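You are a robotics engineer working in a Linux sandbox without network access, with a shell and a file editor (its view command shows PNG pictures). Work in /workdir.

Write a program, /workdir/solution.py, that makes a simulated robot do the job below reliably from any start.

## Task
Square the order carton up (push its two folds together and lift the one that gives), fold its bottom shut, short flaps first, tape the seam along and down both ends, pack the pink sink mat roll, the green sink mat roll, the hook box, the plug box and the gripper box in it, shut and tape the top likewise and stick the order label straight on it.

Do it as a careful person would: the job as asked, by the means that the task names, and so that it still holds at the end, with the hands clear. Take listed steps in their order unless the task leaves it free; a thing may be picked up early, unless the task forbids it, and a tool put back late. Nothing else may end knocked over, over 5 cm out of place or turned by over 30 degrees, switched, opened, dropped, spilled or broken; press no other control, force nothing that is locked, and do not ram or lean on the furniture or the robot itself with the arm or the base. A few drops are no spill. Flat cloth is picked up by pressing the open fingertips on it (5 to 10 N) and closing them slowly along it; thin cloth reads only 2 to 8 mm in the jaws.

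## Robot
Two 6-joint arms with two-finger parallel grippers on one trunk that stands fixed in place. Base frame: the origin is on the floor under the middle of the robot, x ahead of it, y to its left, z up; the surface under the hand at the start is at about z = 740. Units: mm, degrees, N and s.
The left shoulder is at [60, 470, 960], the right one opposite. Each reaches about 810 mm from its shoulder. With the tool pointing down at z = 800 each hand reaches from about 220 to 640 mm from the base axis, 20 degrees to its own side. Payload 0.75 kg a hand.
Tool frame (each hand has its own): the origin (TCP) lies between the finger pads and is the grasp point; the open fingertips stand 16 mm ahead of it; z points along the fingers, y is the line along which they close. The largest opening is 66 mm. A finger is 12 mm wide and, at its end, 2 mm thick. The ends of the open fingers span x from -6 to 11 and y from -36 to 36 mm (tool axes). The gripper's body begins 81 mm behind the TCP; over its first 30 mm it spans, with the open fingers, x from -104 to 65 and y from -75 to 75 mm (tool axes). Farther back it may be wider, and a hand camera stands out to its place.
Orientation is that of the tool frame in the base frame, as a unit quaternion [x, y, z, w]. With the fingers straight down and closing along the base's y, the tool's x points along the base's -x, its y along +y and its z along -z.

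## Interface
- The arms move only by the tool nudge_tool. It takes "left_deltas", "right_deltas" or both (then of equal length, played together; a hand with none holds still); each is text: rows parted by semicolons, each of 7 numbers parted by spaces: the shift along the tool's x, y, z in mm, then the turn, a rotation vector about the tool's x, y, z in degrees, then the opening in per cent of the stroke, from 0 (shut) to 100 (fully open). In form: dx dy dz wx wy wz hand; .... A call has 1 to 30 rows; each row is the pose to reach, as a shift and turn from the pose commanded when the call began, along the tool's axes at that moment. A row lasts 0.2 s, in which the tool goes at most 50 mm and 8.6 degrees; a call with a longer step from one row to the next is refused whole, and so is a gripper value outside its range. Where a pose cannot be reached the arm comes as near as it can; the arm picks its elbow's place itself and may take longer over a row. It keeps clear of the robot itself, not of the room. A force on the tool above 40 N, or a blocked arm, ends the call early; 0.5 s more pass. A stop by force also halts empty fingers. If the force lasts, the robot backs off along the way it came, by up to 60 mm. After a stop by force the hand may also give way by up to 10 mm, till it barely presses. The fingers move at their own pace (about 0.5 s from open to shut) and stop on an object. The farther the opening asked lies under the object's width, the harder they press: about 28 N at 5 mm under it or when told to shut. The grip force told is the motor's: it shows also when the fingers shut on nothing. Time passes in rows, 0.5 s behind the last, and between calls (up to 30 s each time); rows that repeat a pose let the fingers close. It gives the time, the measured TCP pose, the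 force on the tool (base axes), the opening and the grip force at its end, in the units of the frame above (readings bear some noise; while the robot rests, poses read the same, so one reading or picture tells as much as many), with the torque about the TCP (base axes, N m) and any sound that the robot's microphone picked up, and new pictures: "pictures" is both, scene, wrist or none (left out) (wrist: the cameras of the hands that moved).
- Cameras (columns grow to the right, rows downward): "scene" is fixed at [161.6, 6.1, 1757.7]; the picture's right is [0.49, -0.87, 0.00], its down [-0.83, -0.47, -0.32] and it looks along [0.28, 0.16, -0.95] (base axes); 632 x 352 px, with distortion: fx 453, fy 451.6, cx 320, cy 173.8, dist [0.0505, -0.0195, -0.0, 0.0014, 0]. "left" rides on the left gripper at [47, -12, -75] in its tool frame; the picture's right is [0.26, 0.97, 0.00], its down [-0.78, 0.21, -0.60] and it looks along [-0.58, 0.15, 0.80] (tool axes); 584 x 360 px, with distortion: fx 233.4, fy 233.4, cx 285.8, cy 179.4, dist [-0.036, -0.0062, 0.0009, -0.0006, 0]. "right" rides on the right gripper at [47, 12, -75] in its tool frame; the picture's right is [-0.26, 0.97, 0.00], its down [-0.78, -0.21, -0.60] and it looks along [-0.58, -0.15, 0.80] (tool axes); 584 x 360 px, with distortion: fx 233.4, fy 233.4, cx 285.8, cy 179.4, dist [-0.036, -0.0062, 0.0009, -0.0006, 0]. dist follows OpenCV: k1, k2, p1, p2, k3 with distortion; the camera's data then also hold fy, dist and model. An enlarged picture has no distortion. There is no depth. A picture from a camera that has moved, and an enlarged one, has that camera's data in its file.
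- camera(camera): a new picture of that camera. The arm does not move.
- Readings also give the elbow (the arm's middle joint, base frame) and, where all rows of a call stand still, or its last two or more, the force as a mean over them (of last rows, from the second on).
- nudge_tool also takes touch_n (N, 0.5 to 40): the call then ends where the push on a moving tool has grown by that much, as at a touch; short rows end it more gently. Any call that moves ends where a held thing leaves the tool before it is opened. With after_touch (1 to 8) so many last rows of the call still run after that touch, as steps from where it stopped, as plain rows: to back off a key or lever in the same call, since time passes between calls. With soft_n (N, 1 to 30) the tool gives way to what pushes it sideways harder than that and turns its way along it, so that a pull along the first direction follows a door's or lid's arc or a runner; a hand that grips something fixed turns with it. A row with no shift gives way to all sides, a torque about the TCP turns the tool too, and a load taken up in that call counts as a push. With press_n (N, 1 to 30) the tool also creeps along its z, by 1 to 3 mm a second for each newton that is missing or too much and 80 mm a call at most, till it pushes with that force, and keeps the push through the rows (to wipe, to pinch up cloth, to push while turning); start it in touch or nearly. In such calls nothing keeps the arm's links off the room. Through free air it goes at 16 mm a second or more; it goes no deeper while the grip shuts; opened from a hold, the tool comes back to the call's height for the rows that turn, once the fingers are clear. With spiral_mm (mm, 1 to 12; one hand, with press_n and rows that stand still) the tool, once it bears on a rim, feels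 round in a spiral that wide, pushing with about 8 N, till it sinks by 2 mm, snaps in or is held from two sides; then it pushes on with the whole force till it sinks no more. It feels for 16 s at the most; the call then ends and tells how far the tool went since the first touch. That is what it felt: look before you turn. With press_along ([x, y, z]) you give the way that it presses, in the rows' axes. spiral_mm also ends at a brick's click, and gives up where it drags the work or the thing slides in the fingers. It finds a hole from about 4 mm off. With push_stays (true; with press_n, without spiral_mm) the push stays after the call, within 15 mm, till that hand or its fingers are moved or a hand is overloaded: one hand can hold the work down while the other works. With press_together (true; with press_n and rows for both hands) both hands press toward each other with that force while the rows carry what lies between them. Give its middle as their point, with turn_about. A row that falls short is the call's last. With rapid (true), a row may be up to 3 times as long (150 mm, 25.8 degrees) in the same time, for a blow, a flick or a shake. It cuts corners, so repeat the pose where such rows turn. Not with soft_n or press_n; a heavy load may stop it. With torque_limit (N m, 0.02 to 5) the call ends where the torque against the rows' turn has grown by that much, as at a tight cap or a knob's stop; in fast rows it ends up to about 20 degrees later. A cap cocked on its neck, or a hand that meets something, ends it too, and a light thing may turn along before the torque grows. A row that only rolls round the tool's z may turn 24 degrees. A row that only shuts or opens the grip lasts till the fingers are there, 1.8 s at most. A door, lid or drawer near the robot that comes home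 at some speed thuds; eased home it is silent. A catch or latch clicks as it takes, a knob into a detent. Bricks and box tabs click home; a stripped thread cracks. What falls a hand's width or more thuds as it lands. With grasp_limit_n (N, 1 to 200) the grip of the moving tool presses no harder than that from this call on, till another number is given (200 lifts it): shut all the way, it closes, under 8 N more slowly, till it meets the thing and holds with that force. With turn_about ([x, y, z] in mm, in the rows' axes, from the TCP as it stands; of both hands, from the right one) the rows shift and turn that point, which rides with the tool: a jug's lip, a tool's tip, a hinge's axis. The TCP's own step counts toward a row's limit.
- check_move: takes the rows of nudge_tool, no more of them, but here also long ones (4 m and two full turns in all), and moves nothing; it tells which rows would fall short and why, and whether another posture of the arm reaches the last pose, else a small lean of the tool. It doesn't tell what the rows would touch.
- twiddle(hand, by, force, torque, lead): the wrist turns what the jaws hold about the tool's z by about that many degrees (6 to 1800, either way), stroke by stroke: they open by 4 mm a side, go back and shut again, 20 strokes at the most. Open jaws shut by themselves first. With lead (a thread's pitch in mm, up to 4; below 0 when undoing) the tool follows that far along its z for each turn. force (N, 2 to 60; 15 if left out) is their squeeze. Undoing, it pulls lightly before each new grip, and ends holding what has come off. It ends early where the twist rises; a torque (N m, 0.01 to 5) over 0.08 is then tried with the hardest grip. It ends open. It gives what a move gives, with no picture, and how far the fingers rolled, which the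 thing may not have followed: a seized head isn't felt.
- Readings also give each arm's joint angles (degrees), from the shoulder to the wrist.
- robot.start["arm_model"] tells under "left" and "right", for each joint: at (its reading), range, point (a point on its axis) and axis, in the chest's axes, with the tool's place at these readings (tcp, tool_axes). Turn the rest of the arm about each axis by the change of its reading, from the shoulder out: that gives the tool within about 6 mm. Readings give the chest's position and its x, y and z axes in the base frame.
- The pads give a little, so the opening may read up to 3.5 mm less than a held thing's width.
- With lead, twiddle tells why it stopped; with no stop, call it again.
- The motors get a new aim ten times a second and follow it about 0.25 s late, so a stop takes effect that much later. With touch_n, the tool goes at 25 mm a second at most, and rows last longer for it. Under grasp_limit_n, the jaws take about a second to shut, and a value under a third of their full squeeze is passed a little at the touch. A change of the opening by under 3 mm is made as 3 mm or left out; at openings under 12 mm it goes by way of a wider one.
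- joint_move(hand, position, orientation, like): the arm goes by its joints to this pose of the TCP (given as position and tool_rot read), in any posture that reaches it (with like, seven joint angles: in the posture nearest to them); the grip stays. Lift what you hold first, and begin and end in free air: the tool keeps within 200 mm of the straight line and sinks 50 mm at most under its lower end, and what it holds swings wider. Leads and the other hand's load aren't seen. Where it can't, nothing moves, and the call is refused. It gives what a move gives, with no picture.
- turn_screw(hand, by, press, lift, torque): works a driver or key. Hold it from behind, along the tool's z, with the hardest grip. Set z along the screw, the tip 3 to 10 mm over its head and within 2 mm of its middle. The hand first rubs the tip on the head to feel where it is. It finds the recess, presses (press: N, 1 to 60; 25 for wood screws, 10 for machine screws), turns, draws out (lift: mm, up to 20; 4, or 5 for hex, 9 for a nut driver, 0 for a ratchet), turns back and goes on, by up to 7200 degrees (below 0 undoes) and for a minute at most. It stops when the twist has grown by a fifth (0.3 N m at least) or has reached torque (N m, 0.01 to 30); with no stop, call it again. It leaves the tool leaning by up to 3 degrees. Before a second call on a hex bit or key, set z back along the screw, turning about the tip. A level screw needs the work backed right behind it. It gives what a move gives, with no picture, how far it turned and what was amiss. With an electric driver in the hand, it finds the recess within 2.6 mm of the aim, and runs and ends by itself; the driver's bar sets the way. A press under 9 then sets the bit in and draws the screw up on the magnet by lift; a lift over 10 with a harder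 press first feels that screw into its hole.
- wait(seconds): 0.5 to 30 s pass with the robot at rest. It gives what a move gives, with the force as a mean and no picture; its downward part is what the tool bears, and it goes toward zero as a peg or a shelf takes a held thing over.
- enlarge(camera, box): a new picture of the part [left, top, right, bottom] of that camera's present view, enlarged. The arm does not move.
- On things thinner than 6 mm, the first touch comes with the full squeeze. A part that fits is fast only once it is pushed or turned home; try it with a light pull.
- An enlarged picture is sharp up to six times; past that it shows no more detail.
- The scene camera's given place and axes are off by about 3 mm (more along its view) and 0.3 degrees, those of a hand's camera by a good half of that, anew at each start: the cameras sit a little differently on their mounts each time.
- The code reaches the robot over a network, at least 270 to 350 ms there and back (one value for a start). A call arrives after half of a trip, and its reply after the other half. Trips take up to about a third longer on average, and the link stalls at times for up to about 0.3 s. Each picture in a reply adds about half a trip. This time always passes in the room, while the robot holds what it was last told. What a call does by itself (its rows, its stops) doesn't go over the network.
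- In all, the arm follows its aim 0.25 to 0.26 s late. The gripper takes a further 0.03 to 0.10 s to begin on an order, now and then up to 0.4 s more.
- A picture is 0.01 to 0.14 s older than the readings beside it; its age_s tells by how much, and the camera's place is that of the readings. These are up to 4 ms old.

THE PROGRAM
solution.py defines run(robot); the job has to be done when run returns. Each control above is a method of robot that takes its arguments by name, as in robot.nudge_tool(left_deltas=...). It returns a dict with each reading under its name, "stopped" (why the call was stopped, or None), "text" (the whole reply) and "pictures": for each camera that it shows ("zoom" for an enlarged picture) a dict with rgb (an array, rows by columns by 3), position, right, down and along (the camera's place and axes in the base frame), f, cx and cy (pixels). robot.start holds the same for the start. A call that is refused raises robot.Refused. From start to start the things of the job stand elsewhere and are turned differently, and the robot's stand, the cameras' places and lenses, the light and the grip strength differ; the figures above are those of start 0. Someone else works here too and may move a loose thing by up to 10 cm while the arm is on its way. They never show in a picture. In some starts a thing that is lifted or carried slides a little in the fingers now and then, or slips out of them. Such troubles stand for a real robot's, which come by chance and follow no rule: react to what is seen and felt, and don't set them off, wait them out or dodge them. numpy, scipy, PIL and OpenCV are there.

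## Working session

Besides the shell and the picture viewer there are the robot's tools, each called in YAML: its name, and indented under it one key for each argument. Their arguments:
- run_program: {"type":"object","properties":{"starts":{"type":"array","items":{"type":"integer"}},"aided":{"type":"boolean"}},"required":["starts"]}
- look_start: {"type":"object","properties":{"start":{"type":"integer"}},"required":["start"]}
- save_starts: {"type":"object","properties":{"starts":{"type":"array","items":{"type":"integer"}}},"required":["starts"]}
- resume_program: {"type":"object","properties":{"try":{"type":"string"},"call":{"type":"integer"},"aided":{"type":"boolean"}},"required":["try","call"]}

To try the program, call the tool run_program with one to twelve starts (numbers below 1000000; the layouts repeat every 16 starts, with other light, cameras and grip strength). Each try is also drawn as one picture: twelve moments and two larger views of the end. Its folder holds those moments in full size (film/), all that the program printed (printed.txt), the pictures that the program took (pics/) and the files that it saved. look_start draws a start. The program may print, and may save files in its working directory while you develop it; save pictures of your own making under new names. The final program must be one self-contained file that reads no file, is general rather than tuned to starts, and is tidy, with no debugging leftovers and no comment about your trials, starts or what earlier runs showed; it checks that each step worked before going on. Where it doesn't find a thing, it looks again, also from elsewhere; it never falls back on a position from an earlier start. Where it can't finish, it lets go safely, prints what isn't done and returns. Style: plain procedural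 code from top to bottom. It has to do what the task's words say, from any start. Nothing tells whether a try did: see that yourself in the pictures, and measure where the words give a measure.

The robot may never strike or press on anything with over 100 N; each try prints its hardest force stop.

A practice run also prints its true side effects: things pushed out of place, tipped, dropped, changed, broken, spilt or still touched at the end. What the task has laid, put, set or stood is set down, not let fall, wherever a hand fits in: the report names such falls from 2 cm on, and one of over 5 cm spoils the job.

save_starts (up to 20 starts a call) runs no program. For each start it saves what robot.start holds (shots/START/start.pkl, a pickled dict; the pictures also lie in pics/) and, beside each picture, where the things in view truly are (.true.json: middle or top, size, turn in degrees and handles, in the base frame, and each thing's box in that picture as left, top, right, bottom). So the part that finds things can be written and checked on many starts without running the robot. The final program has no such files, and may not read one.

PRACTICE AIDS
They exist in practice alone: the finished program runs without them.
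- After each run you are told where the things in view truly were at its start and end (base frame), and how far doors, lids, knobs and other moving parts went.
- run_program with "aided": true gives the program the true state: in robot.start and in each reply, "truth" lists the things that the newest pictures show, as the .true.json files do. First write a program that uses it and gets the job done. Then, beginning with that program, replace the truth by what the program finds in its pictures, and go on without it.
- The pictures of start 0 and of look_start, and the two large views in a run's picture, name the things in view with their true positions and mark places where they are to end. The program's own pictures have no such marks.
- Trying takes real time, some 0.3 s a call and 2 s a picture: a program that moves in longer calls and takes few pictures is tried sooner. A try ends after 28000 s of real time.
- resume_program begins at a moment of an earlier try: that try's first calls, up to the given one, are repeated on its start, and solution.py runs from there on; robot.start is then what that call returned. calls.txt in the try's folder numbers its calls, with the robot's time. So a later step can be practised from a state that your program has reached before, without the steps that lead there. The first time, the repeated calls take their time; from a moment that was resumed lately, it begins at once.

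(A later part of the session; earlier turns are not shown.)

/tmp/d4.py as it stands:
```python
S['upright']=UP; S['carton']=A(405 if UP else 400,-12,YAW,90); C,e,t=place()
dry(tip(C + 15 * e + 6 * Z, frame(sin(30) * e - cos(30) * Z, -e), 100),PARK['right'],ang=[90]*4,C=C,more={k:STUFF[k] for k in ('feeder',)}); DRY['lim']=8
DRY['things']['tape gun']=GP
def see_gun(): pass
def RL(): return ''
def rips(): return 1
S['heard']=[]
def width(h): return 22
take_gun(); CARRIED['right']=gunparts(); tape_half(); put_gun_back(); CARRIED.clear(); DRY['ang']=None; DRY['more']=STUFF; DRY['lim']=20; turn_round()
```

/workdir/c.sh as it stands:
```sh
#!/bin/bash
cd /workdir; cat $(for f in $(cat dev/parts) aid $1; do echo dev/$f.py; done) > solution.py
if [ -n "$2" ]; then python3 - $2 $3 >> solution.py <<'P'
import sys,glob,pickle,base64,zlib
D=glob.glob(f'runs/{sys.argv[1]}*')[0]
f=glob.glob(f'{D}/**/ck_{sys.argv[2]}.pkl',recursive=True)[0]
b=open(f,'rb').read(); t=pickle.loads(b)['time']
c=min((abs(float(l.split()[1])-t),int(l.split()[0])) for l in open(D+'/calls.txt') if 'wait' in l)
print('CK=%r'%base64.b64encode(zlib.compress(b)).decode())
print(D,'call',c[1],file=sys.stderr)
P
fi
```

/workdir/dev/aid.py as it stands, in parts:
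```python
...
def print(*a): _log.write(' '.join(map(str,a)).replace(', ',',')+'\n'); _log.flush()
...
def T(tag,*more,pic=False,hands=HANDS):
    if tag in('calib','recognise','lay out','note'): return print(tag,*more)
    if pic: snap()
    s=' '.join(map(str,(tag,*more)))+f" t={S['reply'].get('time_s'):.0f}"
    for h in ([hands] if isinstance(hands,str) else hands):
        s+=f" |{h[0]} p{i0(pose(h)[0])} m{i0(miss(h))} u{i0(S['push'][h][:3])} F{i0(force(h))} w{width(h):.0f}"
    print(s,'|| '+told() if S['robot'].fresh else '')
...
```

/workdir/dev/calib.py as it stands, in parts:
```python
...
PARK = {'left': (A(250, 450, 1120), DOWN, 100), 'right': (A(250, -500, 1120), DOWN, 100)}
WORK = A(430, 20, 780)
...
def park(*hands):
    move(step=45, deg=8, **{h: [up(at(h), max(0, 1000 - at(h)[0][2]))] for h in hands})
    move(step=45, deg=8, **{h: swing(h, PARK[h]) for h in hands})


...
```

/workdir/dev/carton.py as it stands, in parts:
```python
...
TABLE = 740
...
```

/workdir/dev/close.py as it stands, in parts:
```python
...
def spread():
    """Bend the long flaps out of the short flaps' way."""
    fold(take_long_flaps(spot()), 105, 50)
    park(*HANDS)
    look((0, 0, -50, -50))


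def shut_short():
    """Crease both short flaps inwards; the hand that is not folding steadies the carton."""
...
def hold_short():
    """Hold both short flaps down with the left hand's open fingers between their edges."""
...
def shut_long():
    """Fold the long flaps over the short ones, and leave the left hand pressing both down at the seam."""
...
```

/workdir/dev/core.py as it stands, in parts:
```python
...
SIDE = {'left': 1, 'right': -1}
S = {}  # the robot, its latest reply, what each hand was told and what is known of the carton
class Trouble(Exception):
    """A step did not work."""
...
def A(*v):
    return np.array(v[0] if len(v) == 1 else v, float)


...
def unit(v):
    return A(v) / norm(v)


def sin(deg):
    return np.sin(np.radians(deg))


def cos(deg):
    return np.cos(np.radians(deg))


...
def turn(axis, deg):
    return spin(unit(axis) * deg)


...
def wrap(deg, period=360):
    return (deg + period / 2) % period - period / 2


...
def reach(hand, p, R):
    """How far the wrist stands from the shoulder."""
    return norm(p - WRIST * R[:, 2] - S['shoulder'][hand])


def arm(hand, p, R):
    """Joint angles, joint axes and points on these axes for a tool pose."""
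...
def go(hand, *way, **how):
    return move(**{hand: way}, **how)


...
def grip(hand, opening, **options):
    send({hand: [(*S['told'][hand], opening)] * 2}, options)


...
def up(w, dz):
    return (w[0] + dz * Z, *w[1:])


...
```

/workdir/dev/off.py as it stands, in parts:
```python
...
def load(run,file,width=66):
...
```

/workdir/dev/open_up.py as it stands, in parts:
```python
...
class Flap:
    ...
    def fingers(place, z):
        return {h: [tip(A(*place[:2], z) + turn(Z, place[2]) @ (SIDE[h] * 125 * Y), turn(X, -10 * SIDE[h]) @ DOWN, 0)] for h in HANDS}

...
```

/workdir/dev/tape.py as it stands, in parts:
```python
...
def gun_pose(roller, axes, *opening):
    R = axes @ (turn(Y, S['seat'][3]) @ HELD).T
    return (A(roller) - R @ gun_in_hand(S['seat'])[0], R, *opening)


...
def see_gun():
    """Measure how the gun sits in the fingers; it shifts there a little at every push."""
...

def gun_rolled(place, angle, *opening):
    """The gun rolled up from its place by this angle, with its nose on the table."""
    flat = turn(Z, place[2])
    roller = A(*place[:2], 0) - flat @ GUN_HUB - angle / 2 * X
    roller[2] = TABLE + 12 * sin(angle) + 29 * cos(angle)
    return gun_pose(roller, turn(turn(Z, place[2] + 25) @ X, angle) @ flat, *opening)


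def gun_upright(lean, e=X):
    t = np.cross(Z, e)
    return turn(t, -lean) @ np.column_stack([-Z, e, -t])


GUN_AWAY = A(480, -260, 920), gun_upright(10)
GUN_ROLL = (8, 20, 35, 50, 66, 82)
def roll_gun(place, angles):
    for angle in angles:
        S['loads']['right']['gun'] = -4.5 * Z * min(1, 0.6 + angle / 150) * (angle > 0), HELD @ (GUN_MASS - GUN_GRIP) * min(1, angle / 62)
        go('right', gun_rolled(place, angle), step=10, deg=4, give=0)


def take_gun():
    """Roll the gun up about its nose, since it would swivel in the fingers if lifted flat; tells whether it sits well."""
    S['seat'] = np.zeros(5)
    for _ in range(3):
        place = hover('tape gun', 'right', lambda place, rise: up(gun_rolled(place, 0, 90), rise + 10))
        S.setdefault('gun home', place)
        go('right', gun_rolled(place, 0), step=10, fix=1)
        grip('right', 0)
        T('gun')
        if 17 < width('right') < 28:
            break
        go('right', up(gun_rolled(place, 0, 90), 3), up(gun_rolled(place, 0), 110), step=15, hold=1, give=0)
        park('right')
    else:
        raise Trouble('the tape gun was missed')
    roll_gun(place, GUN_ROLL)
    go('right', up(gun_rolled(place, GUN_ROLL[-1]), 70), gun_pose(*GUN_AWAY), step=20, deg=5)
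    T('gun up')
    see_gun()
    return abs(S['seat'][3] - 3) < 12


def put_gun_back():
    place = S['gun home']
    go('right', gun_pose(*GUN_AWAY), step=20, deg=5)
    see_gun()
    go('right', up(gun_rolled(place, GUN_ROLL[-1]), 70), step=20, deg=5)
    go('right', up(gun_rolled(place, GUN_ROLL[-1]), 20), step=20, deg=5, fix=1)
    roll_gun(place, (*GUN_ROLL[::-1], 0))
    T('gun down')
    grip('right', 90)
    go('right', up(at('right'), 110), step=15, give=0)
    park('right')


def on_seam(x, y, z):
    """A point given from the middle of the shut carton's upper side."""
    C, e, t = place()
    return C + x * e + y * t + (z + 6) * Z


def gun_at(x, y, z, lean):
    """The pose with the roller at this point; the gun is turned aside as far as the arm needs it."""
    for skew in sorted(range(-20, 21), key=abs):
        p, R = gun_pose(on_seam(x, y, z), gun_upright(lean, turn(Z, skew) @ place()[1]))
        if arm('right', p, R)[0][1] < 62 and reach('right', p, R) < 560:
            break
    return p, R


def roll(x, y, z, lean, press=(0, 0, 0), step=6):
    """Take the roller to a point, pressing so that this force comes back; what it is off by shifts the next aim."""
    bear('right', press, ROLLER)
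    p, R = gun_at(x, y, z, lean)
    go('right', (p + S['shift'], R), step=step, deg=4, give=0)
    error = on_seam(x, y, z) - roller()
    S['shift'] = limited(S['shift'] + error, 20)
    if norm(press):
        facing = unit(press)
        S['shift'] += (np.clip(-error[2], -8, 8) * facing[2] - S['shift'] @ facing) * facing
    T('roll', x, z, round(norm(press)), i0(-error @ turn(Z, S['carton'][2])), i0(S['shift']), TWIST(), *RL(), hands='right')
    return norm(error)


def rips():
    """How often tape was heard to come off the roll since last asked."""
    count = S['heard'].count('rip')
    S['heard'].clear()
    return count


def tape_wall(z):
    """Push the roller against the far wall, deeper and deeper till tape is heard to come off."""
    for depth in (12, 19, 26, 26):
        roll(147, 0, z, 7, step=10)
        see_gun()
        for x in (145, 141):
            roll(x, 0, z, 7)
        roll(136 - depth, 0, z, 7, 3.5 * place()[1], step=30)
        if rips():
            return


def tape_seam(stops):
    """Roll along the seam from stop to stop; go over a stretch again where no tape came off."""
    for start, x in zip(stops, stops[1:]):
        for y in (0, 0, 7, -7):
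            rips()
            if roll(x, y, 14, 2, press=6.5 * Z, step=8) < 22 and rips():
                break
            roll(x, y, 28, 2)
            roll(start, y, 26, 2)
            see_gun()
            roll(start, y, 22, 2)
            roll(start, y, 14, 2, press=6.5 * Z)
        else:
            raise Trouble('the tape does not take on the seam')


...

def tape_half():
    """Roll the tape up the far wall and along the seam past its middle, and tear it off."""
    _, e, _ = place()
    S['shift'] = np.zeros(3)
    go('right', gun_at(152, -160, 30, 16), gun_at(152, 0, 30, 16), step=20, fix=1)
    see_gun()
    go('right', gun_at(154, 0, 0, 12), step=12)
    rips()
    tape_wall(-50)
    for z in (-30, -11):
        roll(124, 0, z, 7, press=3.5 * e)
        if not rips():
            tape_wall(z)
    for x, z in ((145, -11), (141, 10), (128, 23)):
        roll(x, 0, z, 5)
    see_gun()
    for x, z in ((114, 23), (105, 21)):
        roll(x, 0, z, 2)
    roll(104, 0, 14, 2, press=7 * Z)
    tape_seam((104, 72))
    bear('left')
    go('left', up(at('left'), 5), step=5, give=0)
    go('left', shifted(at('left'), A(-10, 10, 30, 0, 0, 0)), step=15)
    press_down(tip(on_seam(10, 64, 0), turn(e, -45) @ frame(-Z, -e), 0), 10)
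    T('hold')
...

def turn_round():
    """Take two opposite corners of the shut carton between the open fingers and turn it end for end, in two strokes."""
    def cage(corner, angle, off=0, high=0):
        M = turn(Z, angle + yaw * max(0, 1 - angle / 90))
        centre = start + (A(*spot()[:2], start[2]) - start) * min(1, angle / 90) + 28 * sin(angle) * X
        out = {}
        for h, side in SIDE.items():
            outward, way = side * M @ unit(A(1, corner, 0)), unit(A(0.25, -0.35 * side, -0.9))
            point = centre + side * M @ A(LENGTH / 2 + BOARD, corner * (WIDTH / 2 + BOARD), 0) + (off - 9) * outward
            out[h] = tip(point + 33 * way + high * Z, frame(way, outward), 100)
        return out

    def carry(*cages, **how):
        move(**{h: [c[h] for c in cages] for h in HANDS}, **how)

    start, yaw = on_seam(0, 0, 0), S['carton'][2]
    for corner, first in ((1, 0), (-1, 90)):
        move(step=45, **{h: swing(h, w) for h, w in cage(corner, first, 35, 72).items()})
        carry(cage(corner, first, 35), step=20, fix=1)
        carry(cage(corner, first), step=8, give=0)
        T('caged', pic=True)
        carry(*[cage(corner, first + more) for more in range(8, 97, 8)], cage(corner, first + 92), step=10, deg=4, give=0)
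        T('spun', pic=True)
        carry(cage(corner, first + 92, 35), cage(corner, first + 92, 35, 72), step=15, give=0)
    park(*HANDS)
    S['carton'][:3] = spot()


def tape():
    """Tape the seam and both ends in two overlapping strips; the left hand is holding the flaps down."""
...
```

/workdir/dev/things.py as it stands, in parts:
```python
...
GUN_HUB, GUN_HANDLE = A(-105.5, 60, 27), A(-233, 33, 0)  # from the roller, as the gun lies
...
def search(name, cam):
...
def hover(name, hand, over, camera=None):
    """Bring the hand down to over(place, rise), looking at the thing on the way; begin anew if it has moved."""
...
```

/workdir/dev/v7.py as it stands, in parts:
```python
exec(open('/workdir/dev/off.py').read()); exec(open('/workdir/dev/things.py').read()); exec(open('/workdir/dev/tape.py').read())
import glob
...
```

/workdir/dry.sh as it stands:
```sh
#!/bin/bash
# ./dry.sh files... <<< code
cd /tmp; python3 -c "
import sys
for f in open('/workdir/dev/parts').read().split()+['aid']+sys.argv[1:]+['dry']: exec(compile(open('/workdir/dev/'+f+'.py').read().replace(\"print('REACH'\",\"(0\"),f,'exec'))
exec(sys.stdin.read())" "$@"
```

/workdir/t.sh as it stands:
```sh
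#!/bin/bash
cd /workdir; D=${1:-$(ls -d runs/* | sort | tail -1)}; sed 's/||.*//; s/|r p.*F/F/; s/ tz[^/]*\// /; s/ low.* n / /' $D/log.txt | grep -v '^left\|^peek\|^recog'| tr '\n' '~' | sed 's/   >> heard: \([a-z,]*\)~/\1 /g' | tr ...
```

```bash
cd /workdir; for D in runs/08[23]*; do echo $D $(grep -h -m1 "recognise tape gun scene" $D/log.txt | cut -c26-50); done; grep -h "red tape gun" runs/054*/*.txt 2>/dev/null | head; python3 - <<'P'
import pickle,glob
for D in sorted(glob.glob('runs/054*')):
    try: d=pickle.load(open(glob.glob(D+'/**/data.pkl',recursive=True)[0],'rb'))
    except Exception as e: print(D,e); continue
    tr=d['truth'] if isinstance(d,dict) else d[-1]
    def walk(o):
        if isinstance(o,dict) and 'name' in o: yield o
        elif isinstance(o,(list,tuple)):
            for k in o: yield from walk(k)
    g=[t for t in walk(tr) if 'gun' in t['name']]
    print(D,g[0]['centre'] if g else None,g[0]['yaw'] if g else None)
P
```

```text
runs/082_start0 [498.7,-387.8,363.5] 67.0
runs/082_start10 [538.7,-397.9,-15.6] 94.0
runs/082_start11 [568.5,-356.9,364.6] 82.0
runs/082_start5 [527.3,-376.0,4.4] 92.0 1
runs/083_start0 [498.0,-388.2,363.5] 67.0
runs/083_start10 [538.9,-397.8,-15.5] 95.0
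runs/083_start11 [569.0,-356.6,4.7] 76.0 1
runs/083_start5 [527.2,-375.5,364.4] 88.0
runs/054_start0 [468.0, -403.0, 769.0] 3.0
runs/054_start1 [454.0, -369.0, 769.0] -5.0
runs/054_start11 None None
runs/054_start13 [459.0, -358.0, 769.0] 5.0
runs/054_start15 [458.0, -358.0, 769.0] 5.0
runs/054_start2 [458.0, -358.0, 769.0] 5.0
runs/054_start3 [458.0, -358.0, 769.0] 5.0
runs/054_start4 [459.0, -358.0, 769.0] 5.0
runs/054_start5 [485.0, -397.0, 769.0] 4.0
runs/054_start6 [458.0, -358.0, 769.0] 5.0
runs/054_start7 [458.0, -358.0, 769.0] 5.0
runs/054_start9 [458.0, -358.0, 769.0] 5.0
```

```bash
cd /workdir; ./dry.sh <<'P'
S['seat']=np.zeros(5)
for place in [(498,-388,3),(539,-398,-15),(569,-357,5),(527,-376,4),(490,-345,5),(490,-368,-5),(480,-345,10)]:
    place=A(place); out=[]
    for a,h in ((50,0),(66,0),(75,0),(82,0),(82,70)):
        p,R=up(gun_rolled(place,a),h); q=arm('right',p,R)[0]
        out.append(f"{a}: r{reach('right',p,R):.0f} sh{q[1]:.0f} el{q[2]:.0f} {np.round(q[3:]).astype(int).tolist()}".replace(', ',','))
    print(place,*out,sep=' | ')
p,R=gun_pose(*GUN_AWAY); print(p,arm('right',p,R)[0].round(), reach('right',p,R))
p,R=gun_rolled(A(498,-388,3),82); print(p,R.round(2))
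P
```

```text
[ 498. -388.    3.] | 50: r455 sh49 el83 [30,96,-31] | 66: r483 sh57 el74 [35,111,-34] | 75: r499 sh63 el69 [38,120,-35] | 82: r511 sh67 el65 [40,126,-35] | 82: r505 sh58 el67 [44,131,-30]
[ 539. -398.  -15.] | 50: r440 sh47 el87 [41,87,-22] | 66: r457 sh54 el82 [47,101,-29] | 75: r469 sh58 el79 [49,109,-31] | 82: r478 sh62 el76 [51,115,-33] | 82: r471 sh53 el78 [54,119,-26]
[ 569. -357.    5.] | 50: r525 sh60 el60 [34,104,-22] | 66: r551 sh69 el49 [42,120,-23] | 75: r565 sh75 el42 [48,128,-21] | 82: r576 sh80 el36 [54,134,-17] | 82: r570 sh72 el40 [59,137,-11]
[ 527. -376.    4.] | 50: r484 sh53 el74 [31,99,-28] | 66: r511 sh61 el65 [37,115,-30] | 75: r526 sh67 el59 [41,123,-30] | 82: r538 sh72 el55 [45,129,-29] | 82: r532 sh63 el57 [49,134,-23]
[ 490. -345.    5.] | 50: r445 sh48 el85 [33,93,-29] | 66: r471 sh55 el78 [37,108,-34] | 75: r486 sh61 el73 [40,116,-35] | 82: r497 sh65 el70 [42,123,-35] | 82: r491 sh56 el72 [46,128,-30]
[ 490. -368.   -5.] | 50: r418 sh44 el93 [37,88,-28] | 66: r440 sh51 el87 [41,102,-34] | 75: r454 sh56 el83 [43,110,-36] | 82: r464 sh61 el80 [44,116,-38] | 82: r457 sh51 el82 [47,122,-31]
[ 480. -345.   10.] | 50: r451 sh48 el84 [29,96,-32] | 66: r479 sh57 el75 [34,111,-35] | 75: r495 sh62 el70 [37,119,-36] | 82: r507 sh66 el66 [39,126,-36] | 82: r501 sh57 el69 [43,131,-31]
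[ 478.6372612 -249.        1117.7679017] [ 3. 31. 86. 99. 93. 53.] 442.95437059052585
[ 409.31358244 -495.39869335  865.61397261] [[-0.73  0.31 -0.6 ]
 [-0.52  0.31  0.8 ]
 [ 0.44  0.9  -0.06]]
```

```bash
cd /workdir; python3 - <<'P'
s=open('dev/tape.py').read()
old=s[s.index("def gun_rolled"):s.index("def gun_upright")]
new='''def gun_rolled(place, angle, *opening):
    """The gun rolled up from its place by this angle, with its nose on the table."""
    roller = A(*place[:2], 0) - turn(Z, place[2]) @ GUN_HUB - angle / 2 * X
    roller[2] = TABLE + 12 * sin(angle) + 29 * cos(angle)
    yaw = np.interp(angle, (10, 82), (wrap(place[2]), -20))
    return gun_pose(roller, turn(Z, yaw) @ turn(A(cos(25), sin(25), 0), angle), *opening)


'''
s=s.replace(old,new)
open('dev/tape.py','w').write(s)
P
./dry.sh <<'P'
S['seat']=np.zeros(5)
for place in [(498,-388,3),(539,-398,-15),(569,-357,5),(527,-376,4),(490,-345,5),(490,-368,-5),(480,-345,10)]:
    place=A(place); out=[]
    for a,h in ((50,0),(66,0),(82,0),(82,70)):
        p,R=up(gun_rolled(place,a),h); q=arm('right',p,R)[0]
        out.append(f"{a}: r{reach('right',p,R):.0f} sh{q[1]:.0f} el{q[2]:.0f} {np.round(q[3:]).astype(int).tolist()}".replace(', ',','))
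    print(place,*out,sep=' | ')
p,R=gun_rolled(A(498,-388,3),82); print(p,R.round(2))
P
for g in "490,-345,5" "569,-357,5"; do (echo "UP=False; YAW=-5; GP=A($g)"; cat /tmp/d4.py) | ./dry.sh | awk '!s[$0]++' | head -24; echo; done
```

```text
[ 498. -388.    3.] | 50: r424 sh45 el91 [40,86,-25] | 66: r427 sh50 el91 [50,96,-30] | 82: r426 sh56 el91 [57,105,-37] | 82: r419 sh46 el93 [60,110,-29]
[ 539. -398.  -15.] | 50: r434 sh46 el89 [44,85,-21] | 66: r445 sh52 el85 [50,98,-28] | 82: r460 sh60 el81 [55,110,-33] | 82: r452 sh50 el83 [58,115,-26]
[ 569. -357.    5.] | 50: r493 sh55 el71 [43,91,-15] | 66: r490 sh58 el72 [55,99,-20] | 82: r484 sh63 el74 [66,106,-26] | 82: r477 sh54 el76 [68,109,-19]
[ 527. -376.    4.] | 50: r452 sh48 el84 [42,88,-21] | 66: r452 sh53 el83 [52,97,-26] | 82: r449 sh59 el84 [61,106,-32] | 82: r442 sh49 el86 [63,109,-25]
[ 490. -345.    5.] | 50: r413 sh43 el94 [44,83,-23] | 66: r411 sh48 el95 [54,92,-30] | 82: r406 sh54 el96 [62,101,-38] | 82: r398 sh43 el98 [64,105,-30]
[ 490. -368.   -5.] | 50: r399 sh42 el98 [44,82,-25] | 66: r404 sh47 el96 [51,93,-32] | 82: r409 sh55 el95 [57,104,-39] | 82: r401 sh44 el97 [59,109,-31]
[ 480. -345.   10.] | 50: r411 sh43 el95 [43,83,-24] | 66: r406 sh47 el96 [54,92,-31] | 82: r398 sh54 el98 [63,100,-39] | 82: r390 sh42 el100 [65,104,-30]
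[ 401.01961894 -430.16009707  865.61397261] [[-0.88  0.41 -0.24]
 [-0.19  0.16  0.97]
 [ 0.44  0.9  -0.06]]
hover:107 r:409[2,102,8]
hover:107 r:403[2,65,8]
take_gun:87 r:391[2,55,8] r.f-table=1
take_gun:88 r:389[2,48,7] r.f-table=1
roll_gun:78 r:394[10,54,2]
roll_gun:78 r:403[21,63,10]
roll_gun:78 r:411[33,74,17]
roll_gun:78 r:413[44,83,23]
roll_gun:78 r:413[54,92,30]
roll_gun:78 r:410[62,101,38]
take_gun:97 r:443[99,106,53]
tape_half:192 r:555[106,90,60]
tape_half:194 r:558[107,61,61]
roll:135 r:557[110,63,61]
roll:135 r:553[110,63,59]
roll:135 r:550[111,63,58]
roll:135 r:536[113,63,55] r.plate-leftF=-1 r.plate-farW=1 r.plate-farF=3
roll:135 r:539[112,63,58] r.plate-farF=-2 r.plate-leftF=-1 r.plate-farW=1
roll:135 r:543[111,62,61] r.plate-farF=-2 r.plate-leftF=-2 r.plate-farW=1
roll:135 r:559[110,61,66] r.plate-leftF=3 r.plate-farF=3 r.plate-farW=4
roll:135 r:559[108,58,68]
roll:135 r:559[107,59,71]
roll:135 r:554[107,59,72]
roll:135 r:551[108,59,71]

hover:107 r:480[1,102,8]
hover:107 r:477[1,74,5]
take_gun:87 r:466[1,65,5] r.f-table=1
take_gun:88 r:464[1,59,4] r.f-table=1
roll_gun:78 r:470[8,65,3]
roll_gun:78 r:480[19,74,8]
roll_gun:78 r:490[31,83,12]
roll_gun:78 r:493[43,91,15]
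roll_gun:78 r:492[55,99,20]
roll_gun:78 r:489[66,106,26]
take_gun:97 r:482[99,109,53]
tape_half:192 r:555[106,90,60]
tape_half:194 r:558[107,61,61]
roll:135 r:557[110,63,61]
roll:135 r:553[110,63,59]
roll:135 r:550[111,63,58]
roll:135 r:536[113,63,55] r.plate-leftF=-1 r.plate-farW=1 r.plate-farF=3
roll:135 r:539[112,63,58] r.plate-farF=-2 r.plate-leftF=-1 r.plate-farW=1
roll:135 r:543[111,62,61] r.plate-farF=-2 r.plate-leftF=-2 r.plate-farW=1
roll:135 r:559[110,61,66] r.plate-leftF=3 r.plate-farF=3 r.plate-farW=4
roll:135 r:559[108,58,68]
roll:135 r:559[107,59,71]
roll:135 r:554[107,59,72]
roll:135 r:551[108,59,71]
```

```bash
cd /workdir; ./c.sh e44 083_start10 c0; ls runs | tail -4
```

```text
083_start0
083_start10
083_start11
083_start5runs/083_start10 call 181
```

resume_program:
  try: "083_start10"
  call: 181
  aided: true

```text
start 10: the program ran to its end; ended at 841 s after 284 calls; force stops 1, the hardest at 48 N; side effects: order carton front bottom is still touched; order gun is still touched; picture: runs/084_start10/film.png
truly, at the start (base frame, mm): order carton middle [437.0, 93.0, 742.0], turned -95.0 degrees; sink mat roll middle [448.0, 290.0, 760.0], turned -10.0 degrees; order carton inside top [393.0, 97.0, 828.0], turned -95.0 degrees; sink mat roll middle [461.0, 385.0, 760.0], turned 14.0 degrees; hook box middle [349.0, -243.0, 757.0], turned -4.0 degrees; plug box middle [450.0, -241.0, 757.0], turned -7.0 degrees; gripper box middle [528.0, -228.0, 755.0], turned 0.0 degrees; order label middle [642.0, 360.0, 815.0], turned -96.0 degrees; order carton left bottom flap middle [350.0, 135.0, 749.0], turned to 0.0 degrees (shut 90.0, open 0.0); order carton left wall middle [440.0, 128.0, 749.0], turned to 2.0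 degrees (shut 90.0, open 0.0); order carton back bottom flap middle [330.0, -69.0, 752.0], turned to 0.0 degrees (shut 90.0, open 0.0); order carton front bottom flap middle [344.0, 100.0, 742.0], turned to 0.0 degrees (shut 90.0, open 0.0); order carton back wall middle [424.0, -76.0, 752.0], turned to 178.0 degrees (shut 90.0, open 0.0); order carton left top flap middle [530.0, 121.0, 749.0], turned to 0.0 degrees (shut 90.0, open 0.0); stock tape roll middle [430.0, 530.0, 764.0], turned -90.0 degrees; order carton front top flap middle [531.0, 86.0, 742.0], turned to 0.0 degrees (shut 90.0, open 0.0)
truly, at the end (base frame, mm): order carton middle [308.0, -107.0, 876.0], turned 4.0 degrees; sink mat roll middle [450.0, 301.0, 760.0], turned -10.0 degrees; order carton inside top [302.0, -20.0, 921.0], turned 4.0 degrees; sink mat roll middle [461.0, 385.0, 760.0], turned 14.0 degrees; hook box middle [349.0, -243.0, 757.0], turned -4.0 degrees; plug box middle [450.0, -241.0, 757.0], turned -7.0 degrees; gripper box middle [532.0, -228.0, 755.0], turned 0.0 degrees; order label middle [642.0, 360.0, 815.0], turned -96.0 degrees; order carton right bottom flap middle [381.0, -15.0, 923.0], turned to 89.8 degrees (shut 90.0, open 0.0); order carton right wall middle [424.0, -12.0, 876.0], turned to 89.7 degrees (shut 90.0, open 0.0); red tape gun middle [498.0, -47.0, 990.0], turned -130.0 degrees; order carton back bottom flap middle [300.0, 23.0, 927.0], turned to 90.0 degrees (shut 90.0, open 0.0); order carton front bottom flap middle [305.0, -64.0, 927.0], turned to 90.0 degrees (shut 90.0, open 0.0); order carton back wall middle [297.0, 66.0, 876.0], turned to 90.3 degrees (shut 90.0, open 0.0); order carton left bottom flap middle [224.0, -26.0, 923.0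], turned to 89.8 degrees (shut 90.0, open 0.0); order carton left wall middle [181.0, -28.0, 876.0], turned to 89.7 degrees (shut 90.0, open 0.0)
truly, parts that move: order carton left bottom flap turns from 90 (shut) to 0 (open) degrees: 0 at the start, 0 to 124 on the way, 89.8 at the end; order carton left wall turns from 90 (shut) to 0 (open) degrees: 2 at the start, 2 to 135 on the way, 89.7 at the end; order carton back bottom flap turns from 90 (shut) to 0 (open) degrees: 0 at the start, -106.1 to 90.3 on the way, 90 at the end; order carton front bottom flap turns from 90 (shut) to 0 (open) degrees: 0 at the start, -106.5 to 90.3 on the way, 90 at the end; order carton back wall turns from 90 (shut) to 0 (open) degrees: 178 at the start, 45 to 178 on the way, 90.3 at the end; order carton left top flap turns from 90 (shut) to 0 (open) degrees: 0 at the start, 0 to 0 on the way, -0 at the end; order carton front top flap turns from 90 (shut) to 0 (open) degrees: 0 at the start, 0 to 3.8 on the way, 0.6 at the end; door lever turns from 0 (shut) to 40 (open) degrees: -0 at the start, -0 to -0 on the way, -0 at the end
```

```bash
cd /workdir; ./t.sh | head -90
```

```text
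note hover 120 [[499,-395,769]]
note hover 45 [[499,-395,769]]
gun t=408 |l p[410,-19,947] m[2,0,4] u[-15,2,-33] F[5,-2,19] w65 F[1,1,6] w22 
gun up t=423 |l p[410,-19,947] m[2,0,4] u[-15,2,-33] F[3,-2,18] w65 F[0,-1,-7] w22 
note seat [-0.6,1.3,0.4,4.8,0.9] [[43,120],[0,0],[5,6]] handle[38.1,1.0,0.4] centre[-55.9,17.3,-8.4]
note seat [-1.6,0.6,0.6,4.5,0.9] [[76,132],[62,137],[5,9]] handle[37.9,-1.1,-0.4] centre[-54.8,15.1,-8.1]
roll 147 -50 0 [1,-1,-3] [-1,1,3] 0.06 q4=108 true [143,5,-54] [-0.8,-0.1] t=435 F[-7,-3,-3] w22 
note seat [-0.1,0.7,0.5,4.8,1.5] [[42,77],[121,158],[5,9]] handle[37.0,-0.5,-1.4] centre[-56.3,15.8,-8.7]
roll 145 -50 0 [2,0,-3] [-2,1,6] 0.17 q4=108 true [146,4,-55] [-1.1,-0.2] t=438 F[9,4,-4] w22 
roll 141 -50 0 [-1,0,-5] [-1,1,11] 0.08 q4=107 true [139,5,-58] [0.0,0.1] t=440 F[12,6,-6] w22 
roll 124 -50 3 [-9,1,1] [0,0,10] -0.67 q4=109 true [133,5,-53] [0.4,0.0] t=441 F[14,4,-4] w22 
roll 147 -50 0 [3,0,9] [-3,0,1] 0.10 q4=106 true [152,16,-46] [0.2,-3.7] t=442 F[-10,-5,-5] w22 
note seat [-1.4,-0.9,6.1,6.6,-0.6] [[145,181],[97,119],[5,10]] handle[36.3,-1.1,-3.0] centre[-57.6,16.4,-5.0]
roll 145 -50 0 [-1,1,-10] [-2,0,10] 0.25 q4=106 true [140,3,-62] [0.2,-1.1] t=446 F[11,6,-6] w22 
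roll 141 -50 0 [-1,-1,-2] [-1,1,12] 0.13 q4=105 true [136,4,-55] [0.7,-1.6] t=447 F[9,5,-6] w22 
rip roll 117 -50 3 [-5,3,3] [0,-2,9] -0.71 q4=108 true [131,6,-52] [0.7,-1.3] t=448 F[13,4,-5] w23 
roll 124 -30 3 [-16,5,-1] [0,-7,10] -0.45 q4=106 true [132,9,-36] [1.6,-1.6] t=450 F[0,-2,-8] w23 
roll 147 -30 0 [-1,-8,11] [1,1,-1] 0.11 q4=103 true [143,11,-25] [1.9,-5.7] t=451 F[-11,-5,-5] w22 
note seat [-6.6,-3.1,4.4,12.3,-0.2] [[116,183],[83,97],[5,9]] handle[31.4,-3.0,-5.6] centre[-61.7,15.0,-0.9]
roll 145 -30 0 [2,0,-9] [-1,1,8] 0.11 q4=96 true [146,0,-40] [-2.4,0.6] t=454 F[0,0,-8] w22 
roll 141 -30 0 [2,0,0] [-4,2,8] 0.07 q4=95 true [143,0,-31] [-1.4,0.2] t=456 F[11,6,-4] w22 
rip roll 124 -30 3 [-11,0,0] [0,1,8] -0.66 q4=97 true [132,2,-34] [0.2,-0.1] t=457 F[14,4,-5] w23 
roll 124 -11 3 [-10,2,-2] [0,-1,10] -0.61 q4=95 true [132,4,-15] [0.1,-0.1] t=459 F[0,-1,-7] w23 
roll 147 -11 0 [2,-2,10] [-2,1,0] 0.11 q4=93 true [149,12,-5] [-4.1,-3.8] t=460 F[-8,-4,-6] w22 
note seat [-9.2,-2.6,4.6,16.3,3.4] [[118,154],[43,95],[1,9]] handle[28.1,-2.6,-7.3] centre[-64.2,15.0,3.2]
roll 145 -11 0 [0,0,-11] [-2,1,11] 0.10 q4=88 true [155,0,-23] [-9.6,0.4] t=464 F[9,4,-5] w22 
roll 141 -11 0 [-1,-1,0] [-2,2,11] 0.12 q4=87 true [152,-2,-13] [-8.5,0.6] t=465 F[1,1,-8] w22 
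rip roll 124 -11 3 [-12,7,3] [0,-5,9] -0.63 q4=88 true [134,14,-11] [-2.3,-2.1] t=466 F[3,-1,-6] w22 
roll 145 -11 0 [1,-5,-1] [-1,1,9] 0.02 q4=88 true [160,7,-16] [-10.5,-3.9] t=468 F[9,4,-4] w22 
roll 141 10 0 [4,-1,-1] [-4,2,10] 0.12 q4=85 true [159,10,6] [-12.8,-3.4] t=470 F[3,1,-7] w22 
roll 128 23 0 [-3,-1,0] [-2,3,10] 0.09 q4=84 true [139,12,19] [-10.8,-3.4] t=472 F[11,5,-2] w22 
note seat [-11.8,-2.2,5.7,21.2,0.6] [[60,116],[45,90],[4,9]] handle[26.3,-4.9,-9.1] centre[-65.7,12.4,7.6]
roll 114 23 0 [0,2,1] [-2,1,9] 0.09 q4=74 true [114,2,25] [-11.6,0.6] t=475 F[0,0,-8] w22 
roll 105 21 0 [-3,2,0] [1,-1,9] 0.12 q4=76 true [103,0,22] [-8.3,1.1] t=476 F[9,5,-2] w22 
roll 104 14 7 [5,-4,-3] [-3,4,-3] 0.09 q4=77 true [109,-6,13] [-7.1,1.2] t=478 F[-6,-2,-2] w22 
rip,rip roll 72 14 6 [3,1,-4] [-6,2,-4] 0.15 q4=82 true [74,-1,13] [-1.0,0.1] t=480 F[7,4,6] w22 
hold t=489 |l p[418,56,940] m[-1,-2,0] u[0,0,0] F[3,-2,14] w0 F[6,2,4] w22 
rip roll 38 14 6 [1,1,-4] [-7,2,-4] 0.16 q4=85 true [39,-2,12] [-0.8,0.1] t=491 F[7,3,7] w22 
rip roll 5 14 6 [0,0,-3] [-7,2,-3] 0.13 q4=87 true [6,-4,12] [-1.0,0.7] t=492 F[5,3,4] w22 
rip roll -28 14 6 [-2,1,-4] [-5,1,-4] 0.19 q4=90 true [-31,-2,12] [-0.9,0.2] t=494 F[5,4,5] w21 
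roll -32 45 0 [-2,-1,-12] [-3,2,8] 0.13 q4=85 true [-36,-5,35] [-1.0,1.6] t=496 F[3,3,-5] w21 
snap roll -45 130 0 [-3,0,-2] [1,2,10] 0.13 q4=69 true [-51,-18,129] [-0.8,1.0] t=499 F[0,0,-8] w21 
note seat [-14.2,-3.1,6.5,19.6,-0.6] [[70,134],[0,0],[3,7]] handle[27.5,-1.4,-8.9] centre[-65.2,15.5,6.7]
gun down t=530 |l p[243,452,1111] m[-7,2,-9] u[0,0,0] F[0,-1,0] w66 F[-3,-2,0] w22 
  look standing [403,-17,-4,90,90,90,90,90] -> [401.6,-16.3,-3.8,89.5] [90,90,90,90] [[104,133]] 
  tape [11,10,-1,0,0,0] [-4,0,-3,-2,-3,0]
  tape [13,14,14,14,16,17] [-9,-12,-15,-18,-19,-22]
  tape [14,12,11] [-4,0,0]
caged t=566 |l p[528,52,909] m[0,0,-5] u[0,0,0] F[9,-7,0] w66 F[-3,-5,0] w66 
spun t=576 |l p[343,98,909] m[-1,0,-5] u[0,0,0] F[2,-5,0] w66 F[7,5,-1] w66 
caged t=589 |l p[516,103,911] m[4,1,-2] u[0,0,0] F[8,-5,-1] w66 F[-4,-3,0] w66 
spun t=599 |l p[282,61,909] m[1,-1,-5] u[0,0,0] F[2,-5,-1] w66 F[7,7,0] w66 
  look standing [398,-10,0,90,90,90,90,90] -> [406.6,-8.2,3.2,89.6] [90,90,90,90] [[100,126]] 
REACH left 595
note hover 120 [[494,-395,769]]
note hover 45 [[494,-395,769]]
gun t=632 |l p[412,-7,947] m[-1,1,4] u[0,0,0] F[-3,5,18] w66 F[1,0,5] w21 
gun up t=647 |l p[412,-7,947] m[-1,1,4] u[0,0,0] F[-2,2,20] w66 F[0,0,-7] w21 
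note seat [-5.8,0.8,2.3,4.1,0.9] [[52,121],[0,0],[6,8]] handle[38.3,1.2,-1.8] centre[-55.0,15.9,-8.7]
MISS right [  4.   3. -14.  -0.   0.  -0.] [-9. -6. -6.] time_s: 653.4
note seat [-2.4,1.7,2.5,4.5,1.7] [[66,123],[43,56],[4,7]] handle[38.1,-2.3,-2.5] centre[-55.8,13.3,-9.9]
roll 147 -50 0 [-1,1,-2] [1,-1,2] 0.13 q4=111 true [145,2,-52] [-14.1,-0.4] t=660 F[-3,-2,-3] w21 
note seat [-2.3,2.2,1.3,4.9,1.9] [[46,79],[35,69],[4,7]] handle[38.1,-2.2,-2.5] centre[-56.0,13.5,-10.3]
roll 145 -50 0 [0,0,2] [1,0,0] 0.10 q4=109 true [142,3,-49] [-13.6,-0.2] t=663 F[-7,-4,-5] w22 
roll 141 -50 0 [1,0,3] [1,-1,-2] 0.26 q4=109 true [140,3,-48] [-12.2,-0.5] t=664 F[6,3,-4] w22 
roll 124 -50 4 [-7,1,-2] [0,-2,0] -0.71 q4=108 true [136,16,-56] [-5.5,-4.4] t=666 F[9,4,-5] w22 
roll 147 -50 0 [0,-3,-5] [0,1,5] 0.11 q4=110 true [155,19,-58] [-12.7,-6.0] t=667 F[5,3,-5] w22 
note seat [-2.6,1.5,2.8,11.3,0.4] [[97,149],[39,68],[4,9]] handle[35.3,-3.1,-7.1] centre[-57.9,15.1,-2.9]
roll 145 -50 0 [-1,0,-8] [1,1,13] 0.13 q4=100 true [142,2,-59] [-13.9,0.2] t=671 F[1,-1,-8] w22 
roll 141 -50 0 [-3,0,2] [3,0,11] 0.09 q4=98 true [135,2,-50] [-11.5,0.3] t=672 F[-4,-2,-6] w22 
roll 117 -50 4 [-8,1,4] [0,-1,7] -0.66 q4=97 true [135,34,-50] [-0.6,-9.7] t=674 F[4,-1,-5] w22 
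roll 147 -50 0 [0,-3,-3] [0,2,9] 0.15 q4=100 true [161,31,-57] [-10.1,-10.0] t=675 F[11,6,-4] w22 
note seat [-5.7,1.5,3.2,23.4,-1.9] [[77,149],[38,73],[14,23]] handle[29.5,-5.6,-12.8] centre[-60.6,16.5,8.1]
roll 145 -50 0 [0,2,-4] [-1,1,14] 0.15 q4=78 true [143,1,-57] [-15.7,1.0] t=679 F[2,1,-8] w22 
roll 141 -50 0 [-2,2,2] [1,-1,12] 0.18 q4=78 true [137,4,-50] [-14.4,0.3] t=680 F[12,8,-4] w22 
roll 110 -50 4 [-4,-3,2] [0,2,9] -0.89 q4=80 true [133,37,-50] [1.1,-11.0] t=682 F[-1,-1,-5] w23 
roll 147 -50 0 [0,0,5] [0,2,5] 0.12 q4=78 true [156,38,-50] [-12.4,-10.9] t=683 F[-5,-4,-5] w21 
note seat [-7.7,2.5,4.5,34.9,-1.8] [[111,153],[39,71],[2,7]] handle[21.3,-4.1,-18.6] centre[-61.1,17.4,22.7]
REACH right 601
REACH right 611
REACH right 622
REACH right 633
REACH right 644
REACH right 655
REACH right 666
roll 145 -50 0 [-38,-45,-45] [9,12,13] -0.94 q4=67 true [152,-23,-99] [17.5,-1.3] t=688 F[16,7,-2] w25 
REACH right 670
REACH right 674
REACH right 677
roll 141 -50 0 [-37,-47,-45] [9,13,12] -1.06 q4=67 true [152,-24,-98] [17.5,-0.7] t=690 F[14,5,-6] w25 
```

View /workdir/runs/084_start10/film.png

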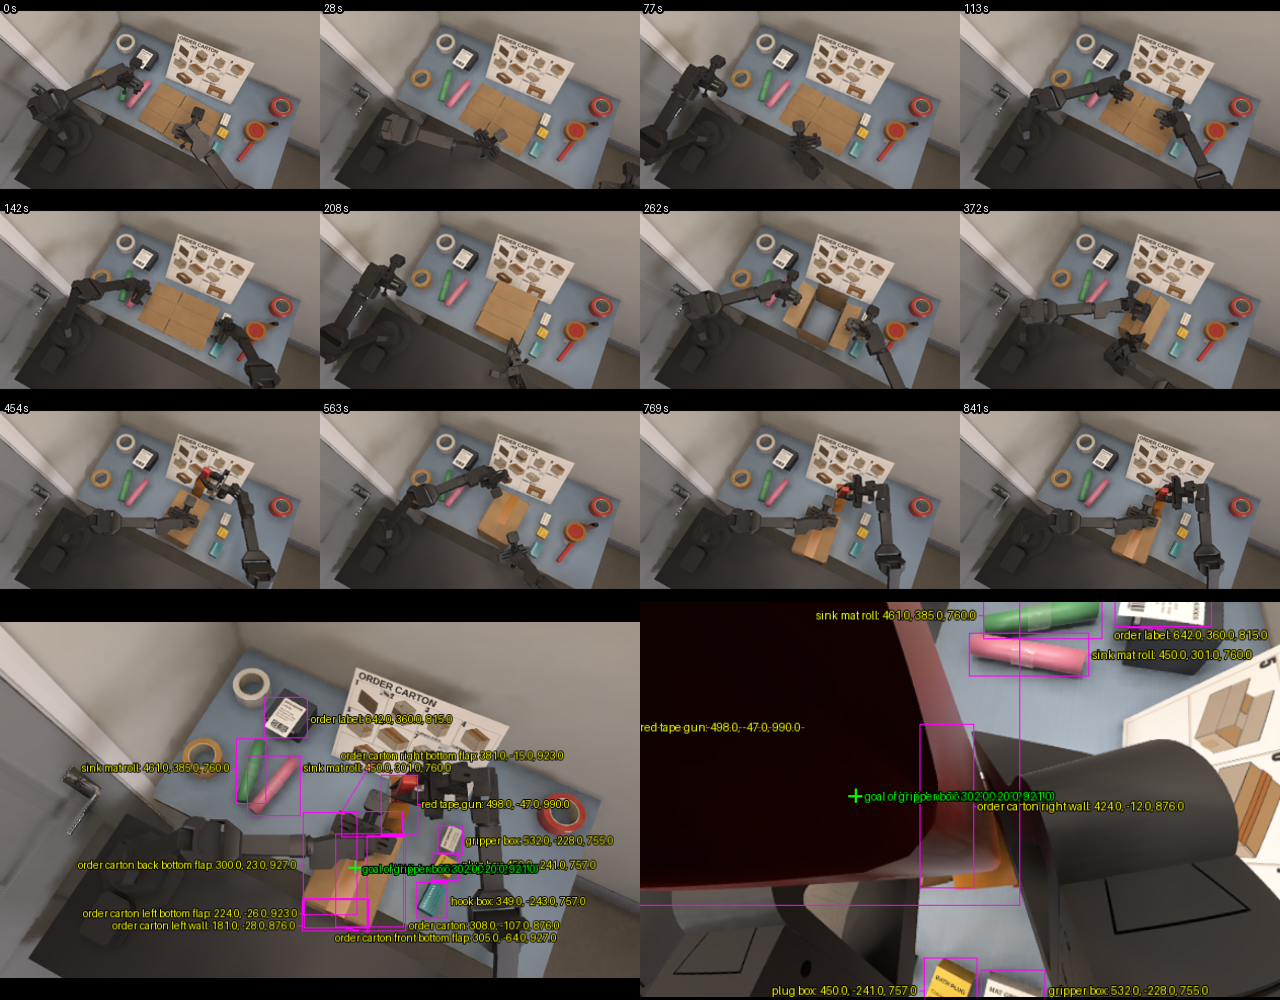

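```bash
cd /workdir
./dry.sh <<'P'
for UP,x in ((False,400),(True,405)):
  S['upright']=UP
  for yaw in (-5,-10,-15,-20,-30):
    S['carton']=A(x,-14,yaw,90); out=[]
    for sw in (4,12,22):
        S['seat']=A(0,0,0,sw,0)
        for skew in (0,6):
            p,R=gun_pose(on_seam(147,0,-50),gun_upright(7,turn(Z,skew)@place()[1])); q=arm('right',p,R)[0]
            out.append(f"{reach('right',p,R):.0f}/{q[1]:.0f}/{q[3]:.0f}")
    p,R=gun_pose(on_seam(-30,0,14),gun_upright(2,place()[1])); q=arm('right',p,R)[0]
    print(UP,yaw,*out,'end',q.round())
P
cat /tmp/d2.py
```

```text
False -5 553/56/105 571/61/101 556/54/95 573/59/91 563/52/79 579/57/77 end [41. 24. 77. 84. 43. 84.]
False -10 532/51/110 549/55/105 535/49/99 551/53/95 543/47/83 559/51/80 end [42. 22. 80. 86. 36. 84.]
False -15 511/47/115 527/50/109 514/45/104 530/48/99 523/43/86 538/46/83 end [44. 21. 82. 88. 30. 83.]
False -20 490/43/121 505/46/114 494/40/110 508/43/104 504/38/91 517/41/87 end [46. 19. 84. 90. 23. 83.]
False -30 450/36/135 462/38/126 454/33/125 465/35/116 466/31/103 476/33/96 end [ 51.  18.  86. 100.   9.  76.]
True -5 550/64/110 567/68/105 548/61/101 565/65/96 550/58/88 567/62/84 end [40. 30. 86. 99. 44. 64.]
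True -10 528/60/115 545/63/109 526/56/107 543/60/101 529/53/93 545/57/88 end [ 42.  28.  88. 105.  38.  60.]
True -15 507/56/121 523/59/114 505/52/113 521/55/106 509/49/99 524/52/93 end [ 44.  27.  90. 112.  33.  56.]
True -20 486/52/127 500/55/119 484/49/119 499/51/112 488/45/105 502/48/98 end [ 46.  25.  92. 121.  27.  49.]
True -30 444/46/141 456/48/132 443/42/135 455/44/125 449/39/123 460/41/112 end [ 50.  24.  94. 150.  19.  24.]
S['upright']=True; S['carton']=A(418,-10,0,90); C=place()[0]
dry(PARK['left'],PARK['right'],ang=[0,0,-50,-50],C=C,more={k:STUFF[k] for k in ('gun','feeder')}); DRY['lim']=8
def holds_board(h): return True
shut_short(); hold_short(); shut_long()
```

```bash
cd /workdir; cat > /tmp/d11.py <<'P'
import dev_dummy
P
cat > /tmp/d11.py <<'P'
S['upright']=UP; S['carton']=A(*SP,90,0,0,0,0); C=place()[0]
def spot(): return A(SP)
_pan=panels
def panels(C,ang): return _pan(C,ang,turn(Z,SP[2]))
dry(PARK['left'],PARK['right'],ang=None,C=C,more={k:STUFF[k] for k in ('gun','feeder')}); DRY['lim']=4
def holds_board(h): return True
spread(); shut_short(); hold_short(); shut_long()
P
for c in "UP=False; SP=(398,-10,0)" "UP=False; SP=(398,-10,-10)" "UP=True; SP=(410,-10,-2)" "UP=True; SP=(410,-10,-10)"; do (echo "$c"; cat /tmp/d11.py) | ./dry.sh > /tmp/o.txt; echo "== $c"; python3 - <<'P'
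import re
for l in open('/tmp/o.txt'):
    m=re.findall(r'([lr]):(\d+)\[(\d+),(\d+),(\d+)\]',l)
    if any(int(r)>575 or int(a)>150 or int(b)>118 or int(c)>158 for _,r,a,b,c in m) or 'SH' in l or 'table' in l or 'leaf' in l or 'plat' in l or re.search(r'l\.\w+-r\.',l): print(l.rstrip()[:130])
P
done
```

```text
== UP=False; SP=(398,-10,0)
together:6 l:573[47,98,38] l.d405-r.rail=-5
together:6 l:573[47,98,34] l.d405-r.rail=-5
together:6 l:570[44,95,40] l.d405-r.rail=-3
together:6 l:566[21,83,40] l.d405-r.rail=-1
together:6 l:576[18,88,39]
hold_short:93 r:586[21,78,55]
hold_short:94 r:581[23,76,57] r.cam-rightF=3
== UP=False; SP=(398,-10,-10)
together:6 l:589[46,109,49] l.d405-r.rail=-5
together:6 l:589[46,109,38] l.d405-r.rail=-5
together:6 l:586[43,106,48] l.d405-r.rail=-3
together:6 l:575[21,89,50] l.d405-r.rail=-1
together:6 l:584[20,94,50]
shut_long:120 r:574[62,115,127] SH65
shut_long:134 l:546[19,62,56] r:580[64,117,131] SH68
shut_long:137 r:580[64,117,131] SH68
shut_long:138 r:583[63,121,131] SH68
== UP=True; SP=(410,-10,-2)
together:6 l:570[46,93,48] SH65 l.d405-r.rail=-5
together:6 l:570[46,93,43] SH65 l.d405-r.rail=-5
together:6 l:565[43,90,48] l.d405-r.rail=-3
together:6 l:552[22,73,47] l.d405-r.rail=-1
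shut_long:120 r:535[61,99,114] SH64
shut_long:134 l:535[24,54,71] r:542[62,101,118] SH67
shut_long:137 r:542[62,101,118] SH67
shut_long:138 r:541[62,104,117] SH66 r.rail-plat=0
== UP=True; SP=(410,-10,-10)
together:6 l:584[44,102,56] SH68 l.d405-r.rail=-5
together:6 l:584[44,102,46] SH68 l.d405-r.rail=-5
together:6 l:579[41,98,55] SH66 l.d405-r.rail=-3
together:6 l:560[22,78,55] l.d405-r.rail=-1
shut_long:120 r:573[59,109,119] SH69
shut_long:134 l:528[21,50,60] r:580[61,112,124] SH69 l.cam-r.f=-4
shut_long:137 r:580[61,112,124] SH68 l.cam-r.f=-3
shut_long:138 r:582[61,116,124] SH69 l.cam-r.f=2
shut_long:139 r:555[57,112,117] SH67
```

```bash
cd /workdir; python3 - <<'P'
s=open('dev/tape.py').read()
def rep(a,b,new):
    global s
    i=s.index(a); j=s.index(b,i) if b else len(s)
    s=s[:i]+new+s[j:]
rep("def take_gun","def put_gun_back",'''def lift_gun():
    """Roll the gun up about its nose, since it would swivel in the fingers if lifted flat."""
    S['seat'] = np.zeros(5)
    for _ in range(3):
        place = hover('tape gun', 'right', lambda place, rise: up(gun_rolled(place, 0, 90), rise + 10))
        S.setdefault('gun home', place)
        go('right', gun_rolled(place, 0), step=10, fix=1)
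        grip('right', 0)
        T('gun')
        if 17 < width('right') < 28:
            break
        go('right', up(gun_rolled(place, 0, 90), 3), up(gun_rolled(place, 0), 110), step=15, hold=1, give=0)
        park('right')
    else:
        raise Trouble('the tape gun was missed')
    roll_gun(place, GUN_ROLL)
    go('right', up(gun_rolled(place, GUN_ROLL[-1]), 70), gun_pose(*GUN_AWAY), step=20, deg=5)
    T('gun up')
    see_gun()


def sits_well():
    return abs(S['seat'][3] - 3) < 12


def take_gun():
    """Take the gun, anew if it does not sit well, and bring it above the far wall."""
    lift_gun()
    for _ in range(2):
        if not sits_well():
            put_gun_back()
            lift_gun()
    S['shift'] = np.zeros(3)
    go('right', gun_at(152, -160, 30, 16), gun_at(152, 0, 30, 16), step=20, fix=1)
    see_gun()


''')
rep("def gun_at","def roll(",'''def gun_at(x, y, z, lean):
    """The pose with the roller at this point. At the wall the gun is set a little askew, against its swivelling."""
    for skew in range(5 if z < 0 else 0, -13, -1):
        p, R = gun_pose(on_seam(x, y, z), gun_upright(lean, turn(Z, skew) @ place()[1]))
        if arm('right', p, R)[0][1] < 63 and reach('right', p, R) < 565:
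            break
    return p, R


''')
rep("def tape_wall","def tape_seam",'''def tape_wall():
    """Push the roller against the far wall at three heights, deeper and deeper till tape is heard to come off."""
    for z in (-50, -30, -11):
        for depth in (15, 21, 26, 26):
            if roller()[2] > on_seam(0, 0, 0)[2]:
                go('right', gun_at(154, 0, 0, 12), step=12)
            roll(147, 0, z, 7, step=10)
            see_gun()
            for x in (145, 141):
                roll(x, 0, z, 7)
            rips()
            roll(136 - depth, 0, z, 7, 3.5 * place()[1], step=30)
            roll(145, 0, z, 7, step=10)
            stuck = rips()
            see_gun()
            if not sits_well():
                go('right', gun_at(154, 0, 0, 12), gun_at(152, 0, 30, 16), gun_at(152, -160, 30, 16), step=15)
                put_gun_back()
                take_gun()
            if stuck:
                break


''')
rep("def tape_half","    for x, z in ((114",'''def tape_half():
    """Roll the tape up the far wall and along the seam past its middle, and tear it off."""
    _, e, _ = place()
    tape_wall()
    for x, z in ((143, 12), (128, 23)):
        roll(x, 0, z, 5)
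    see_gun()
''')
rep("def turn_round",None,'''def turn_carton(goal):
    """Turn the shut carton to this yaw on its spot, with two opposite corners between the open fingers."""
    def cages(corner, angle, off=0, high=0):
        M = turn(Z, angle)
        centre = A(*spot()[:2], start[2]) + 28 * abs(sin(angle)) * X
        centre += (start - centre) * np.clip((goal - angle) / (goal - first), 0, 1) ** 3
        out = {}
        for h, side in SIDE.items():
            outward, way = side * M @ unit(A(np.sign(corner), 1, 0) * np.sign(corner)), unit(A(0.25, -0.35 * side, -0.9))
        return out
''')
open('/tmp/tape_new.py','w').write(s)
P
echo
```

```text
(no output)
```

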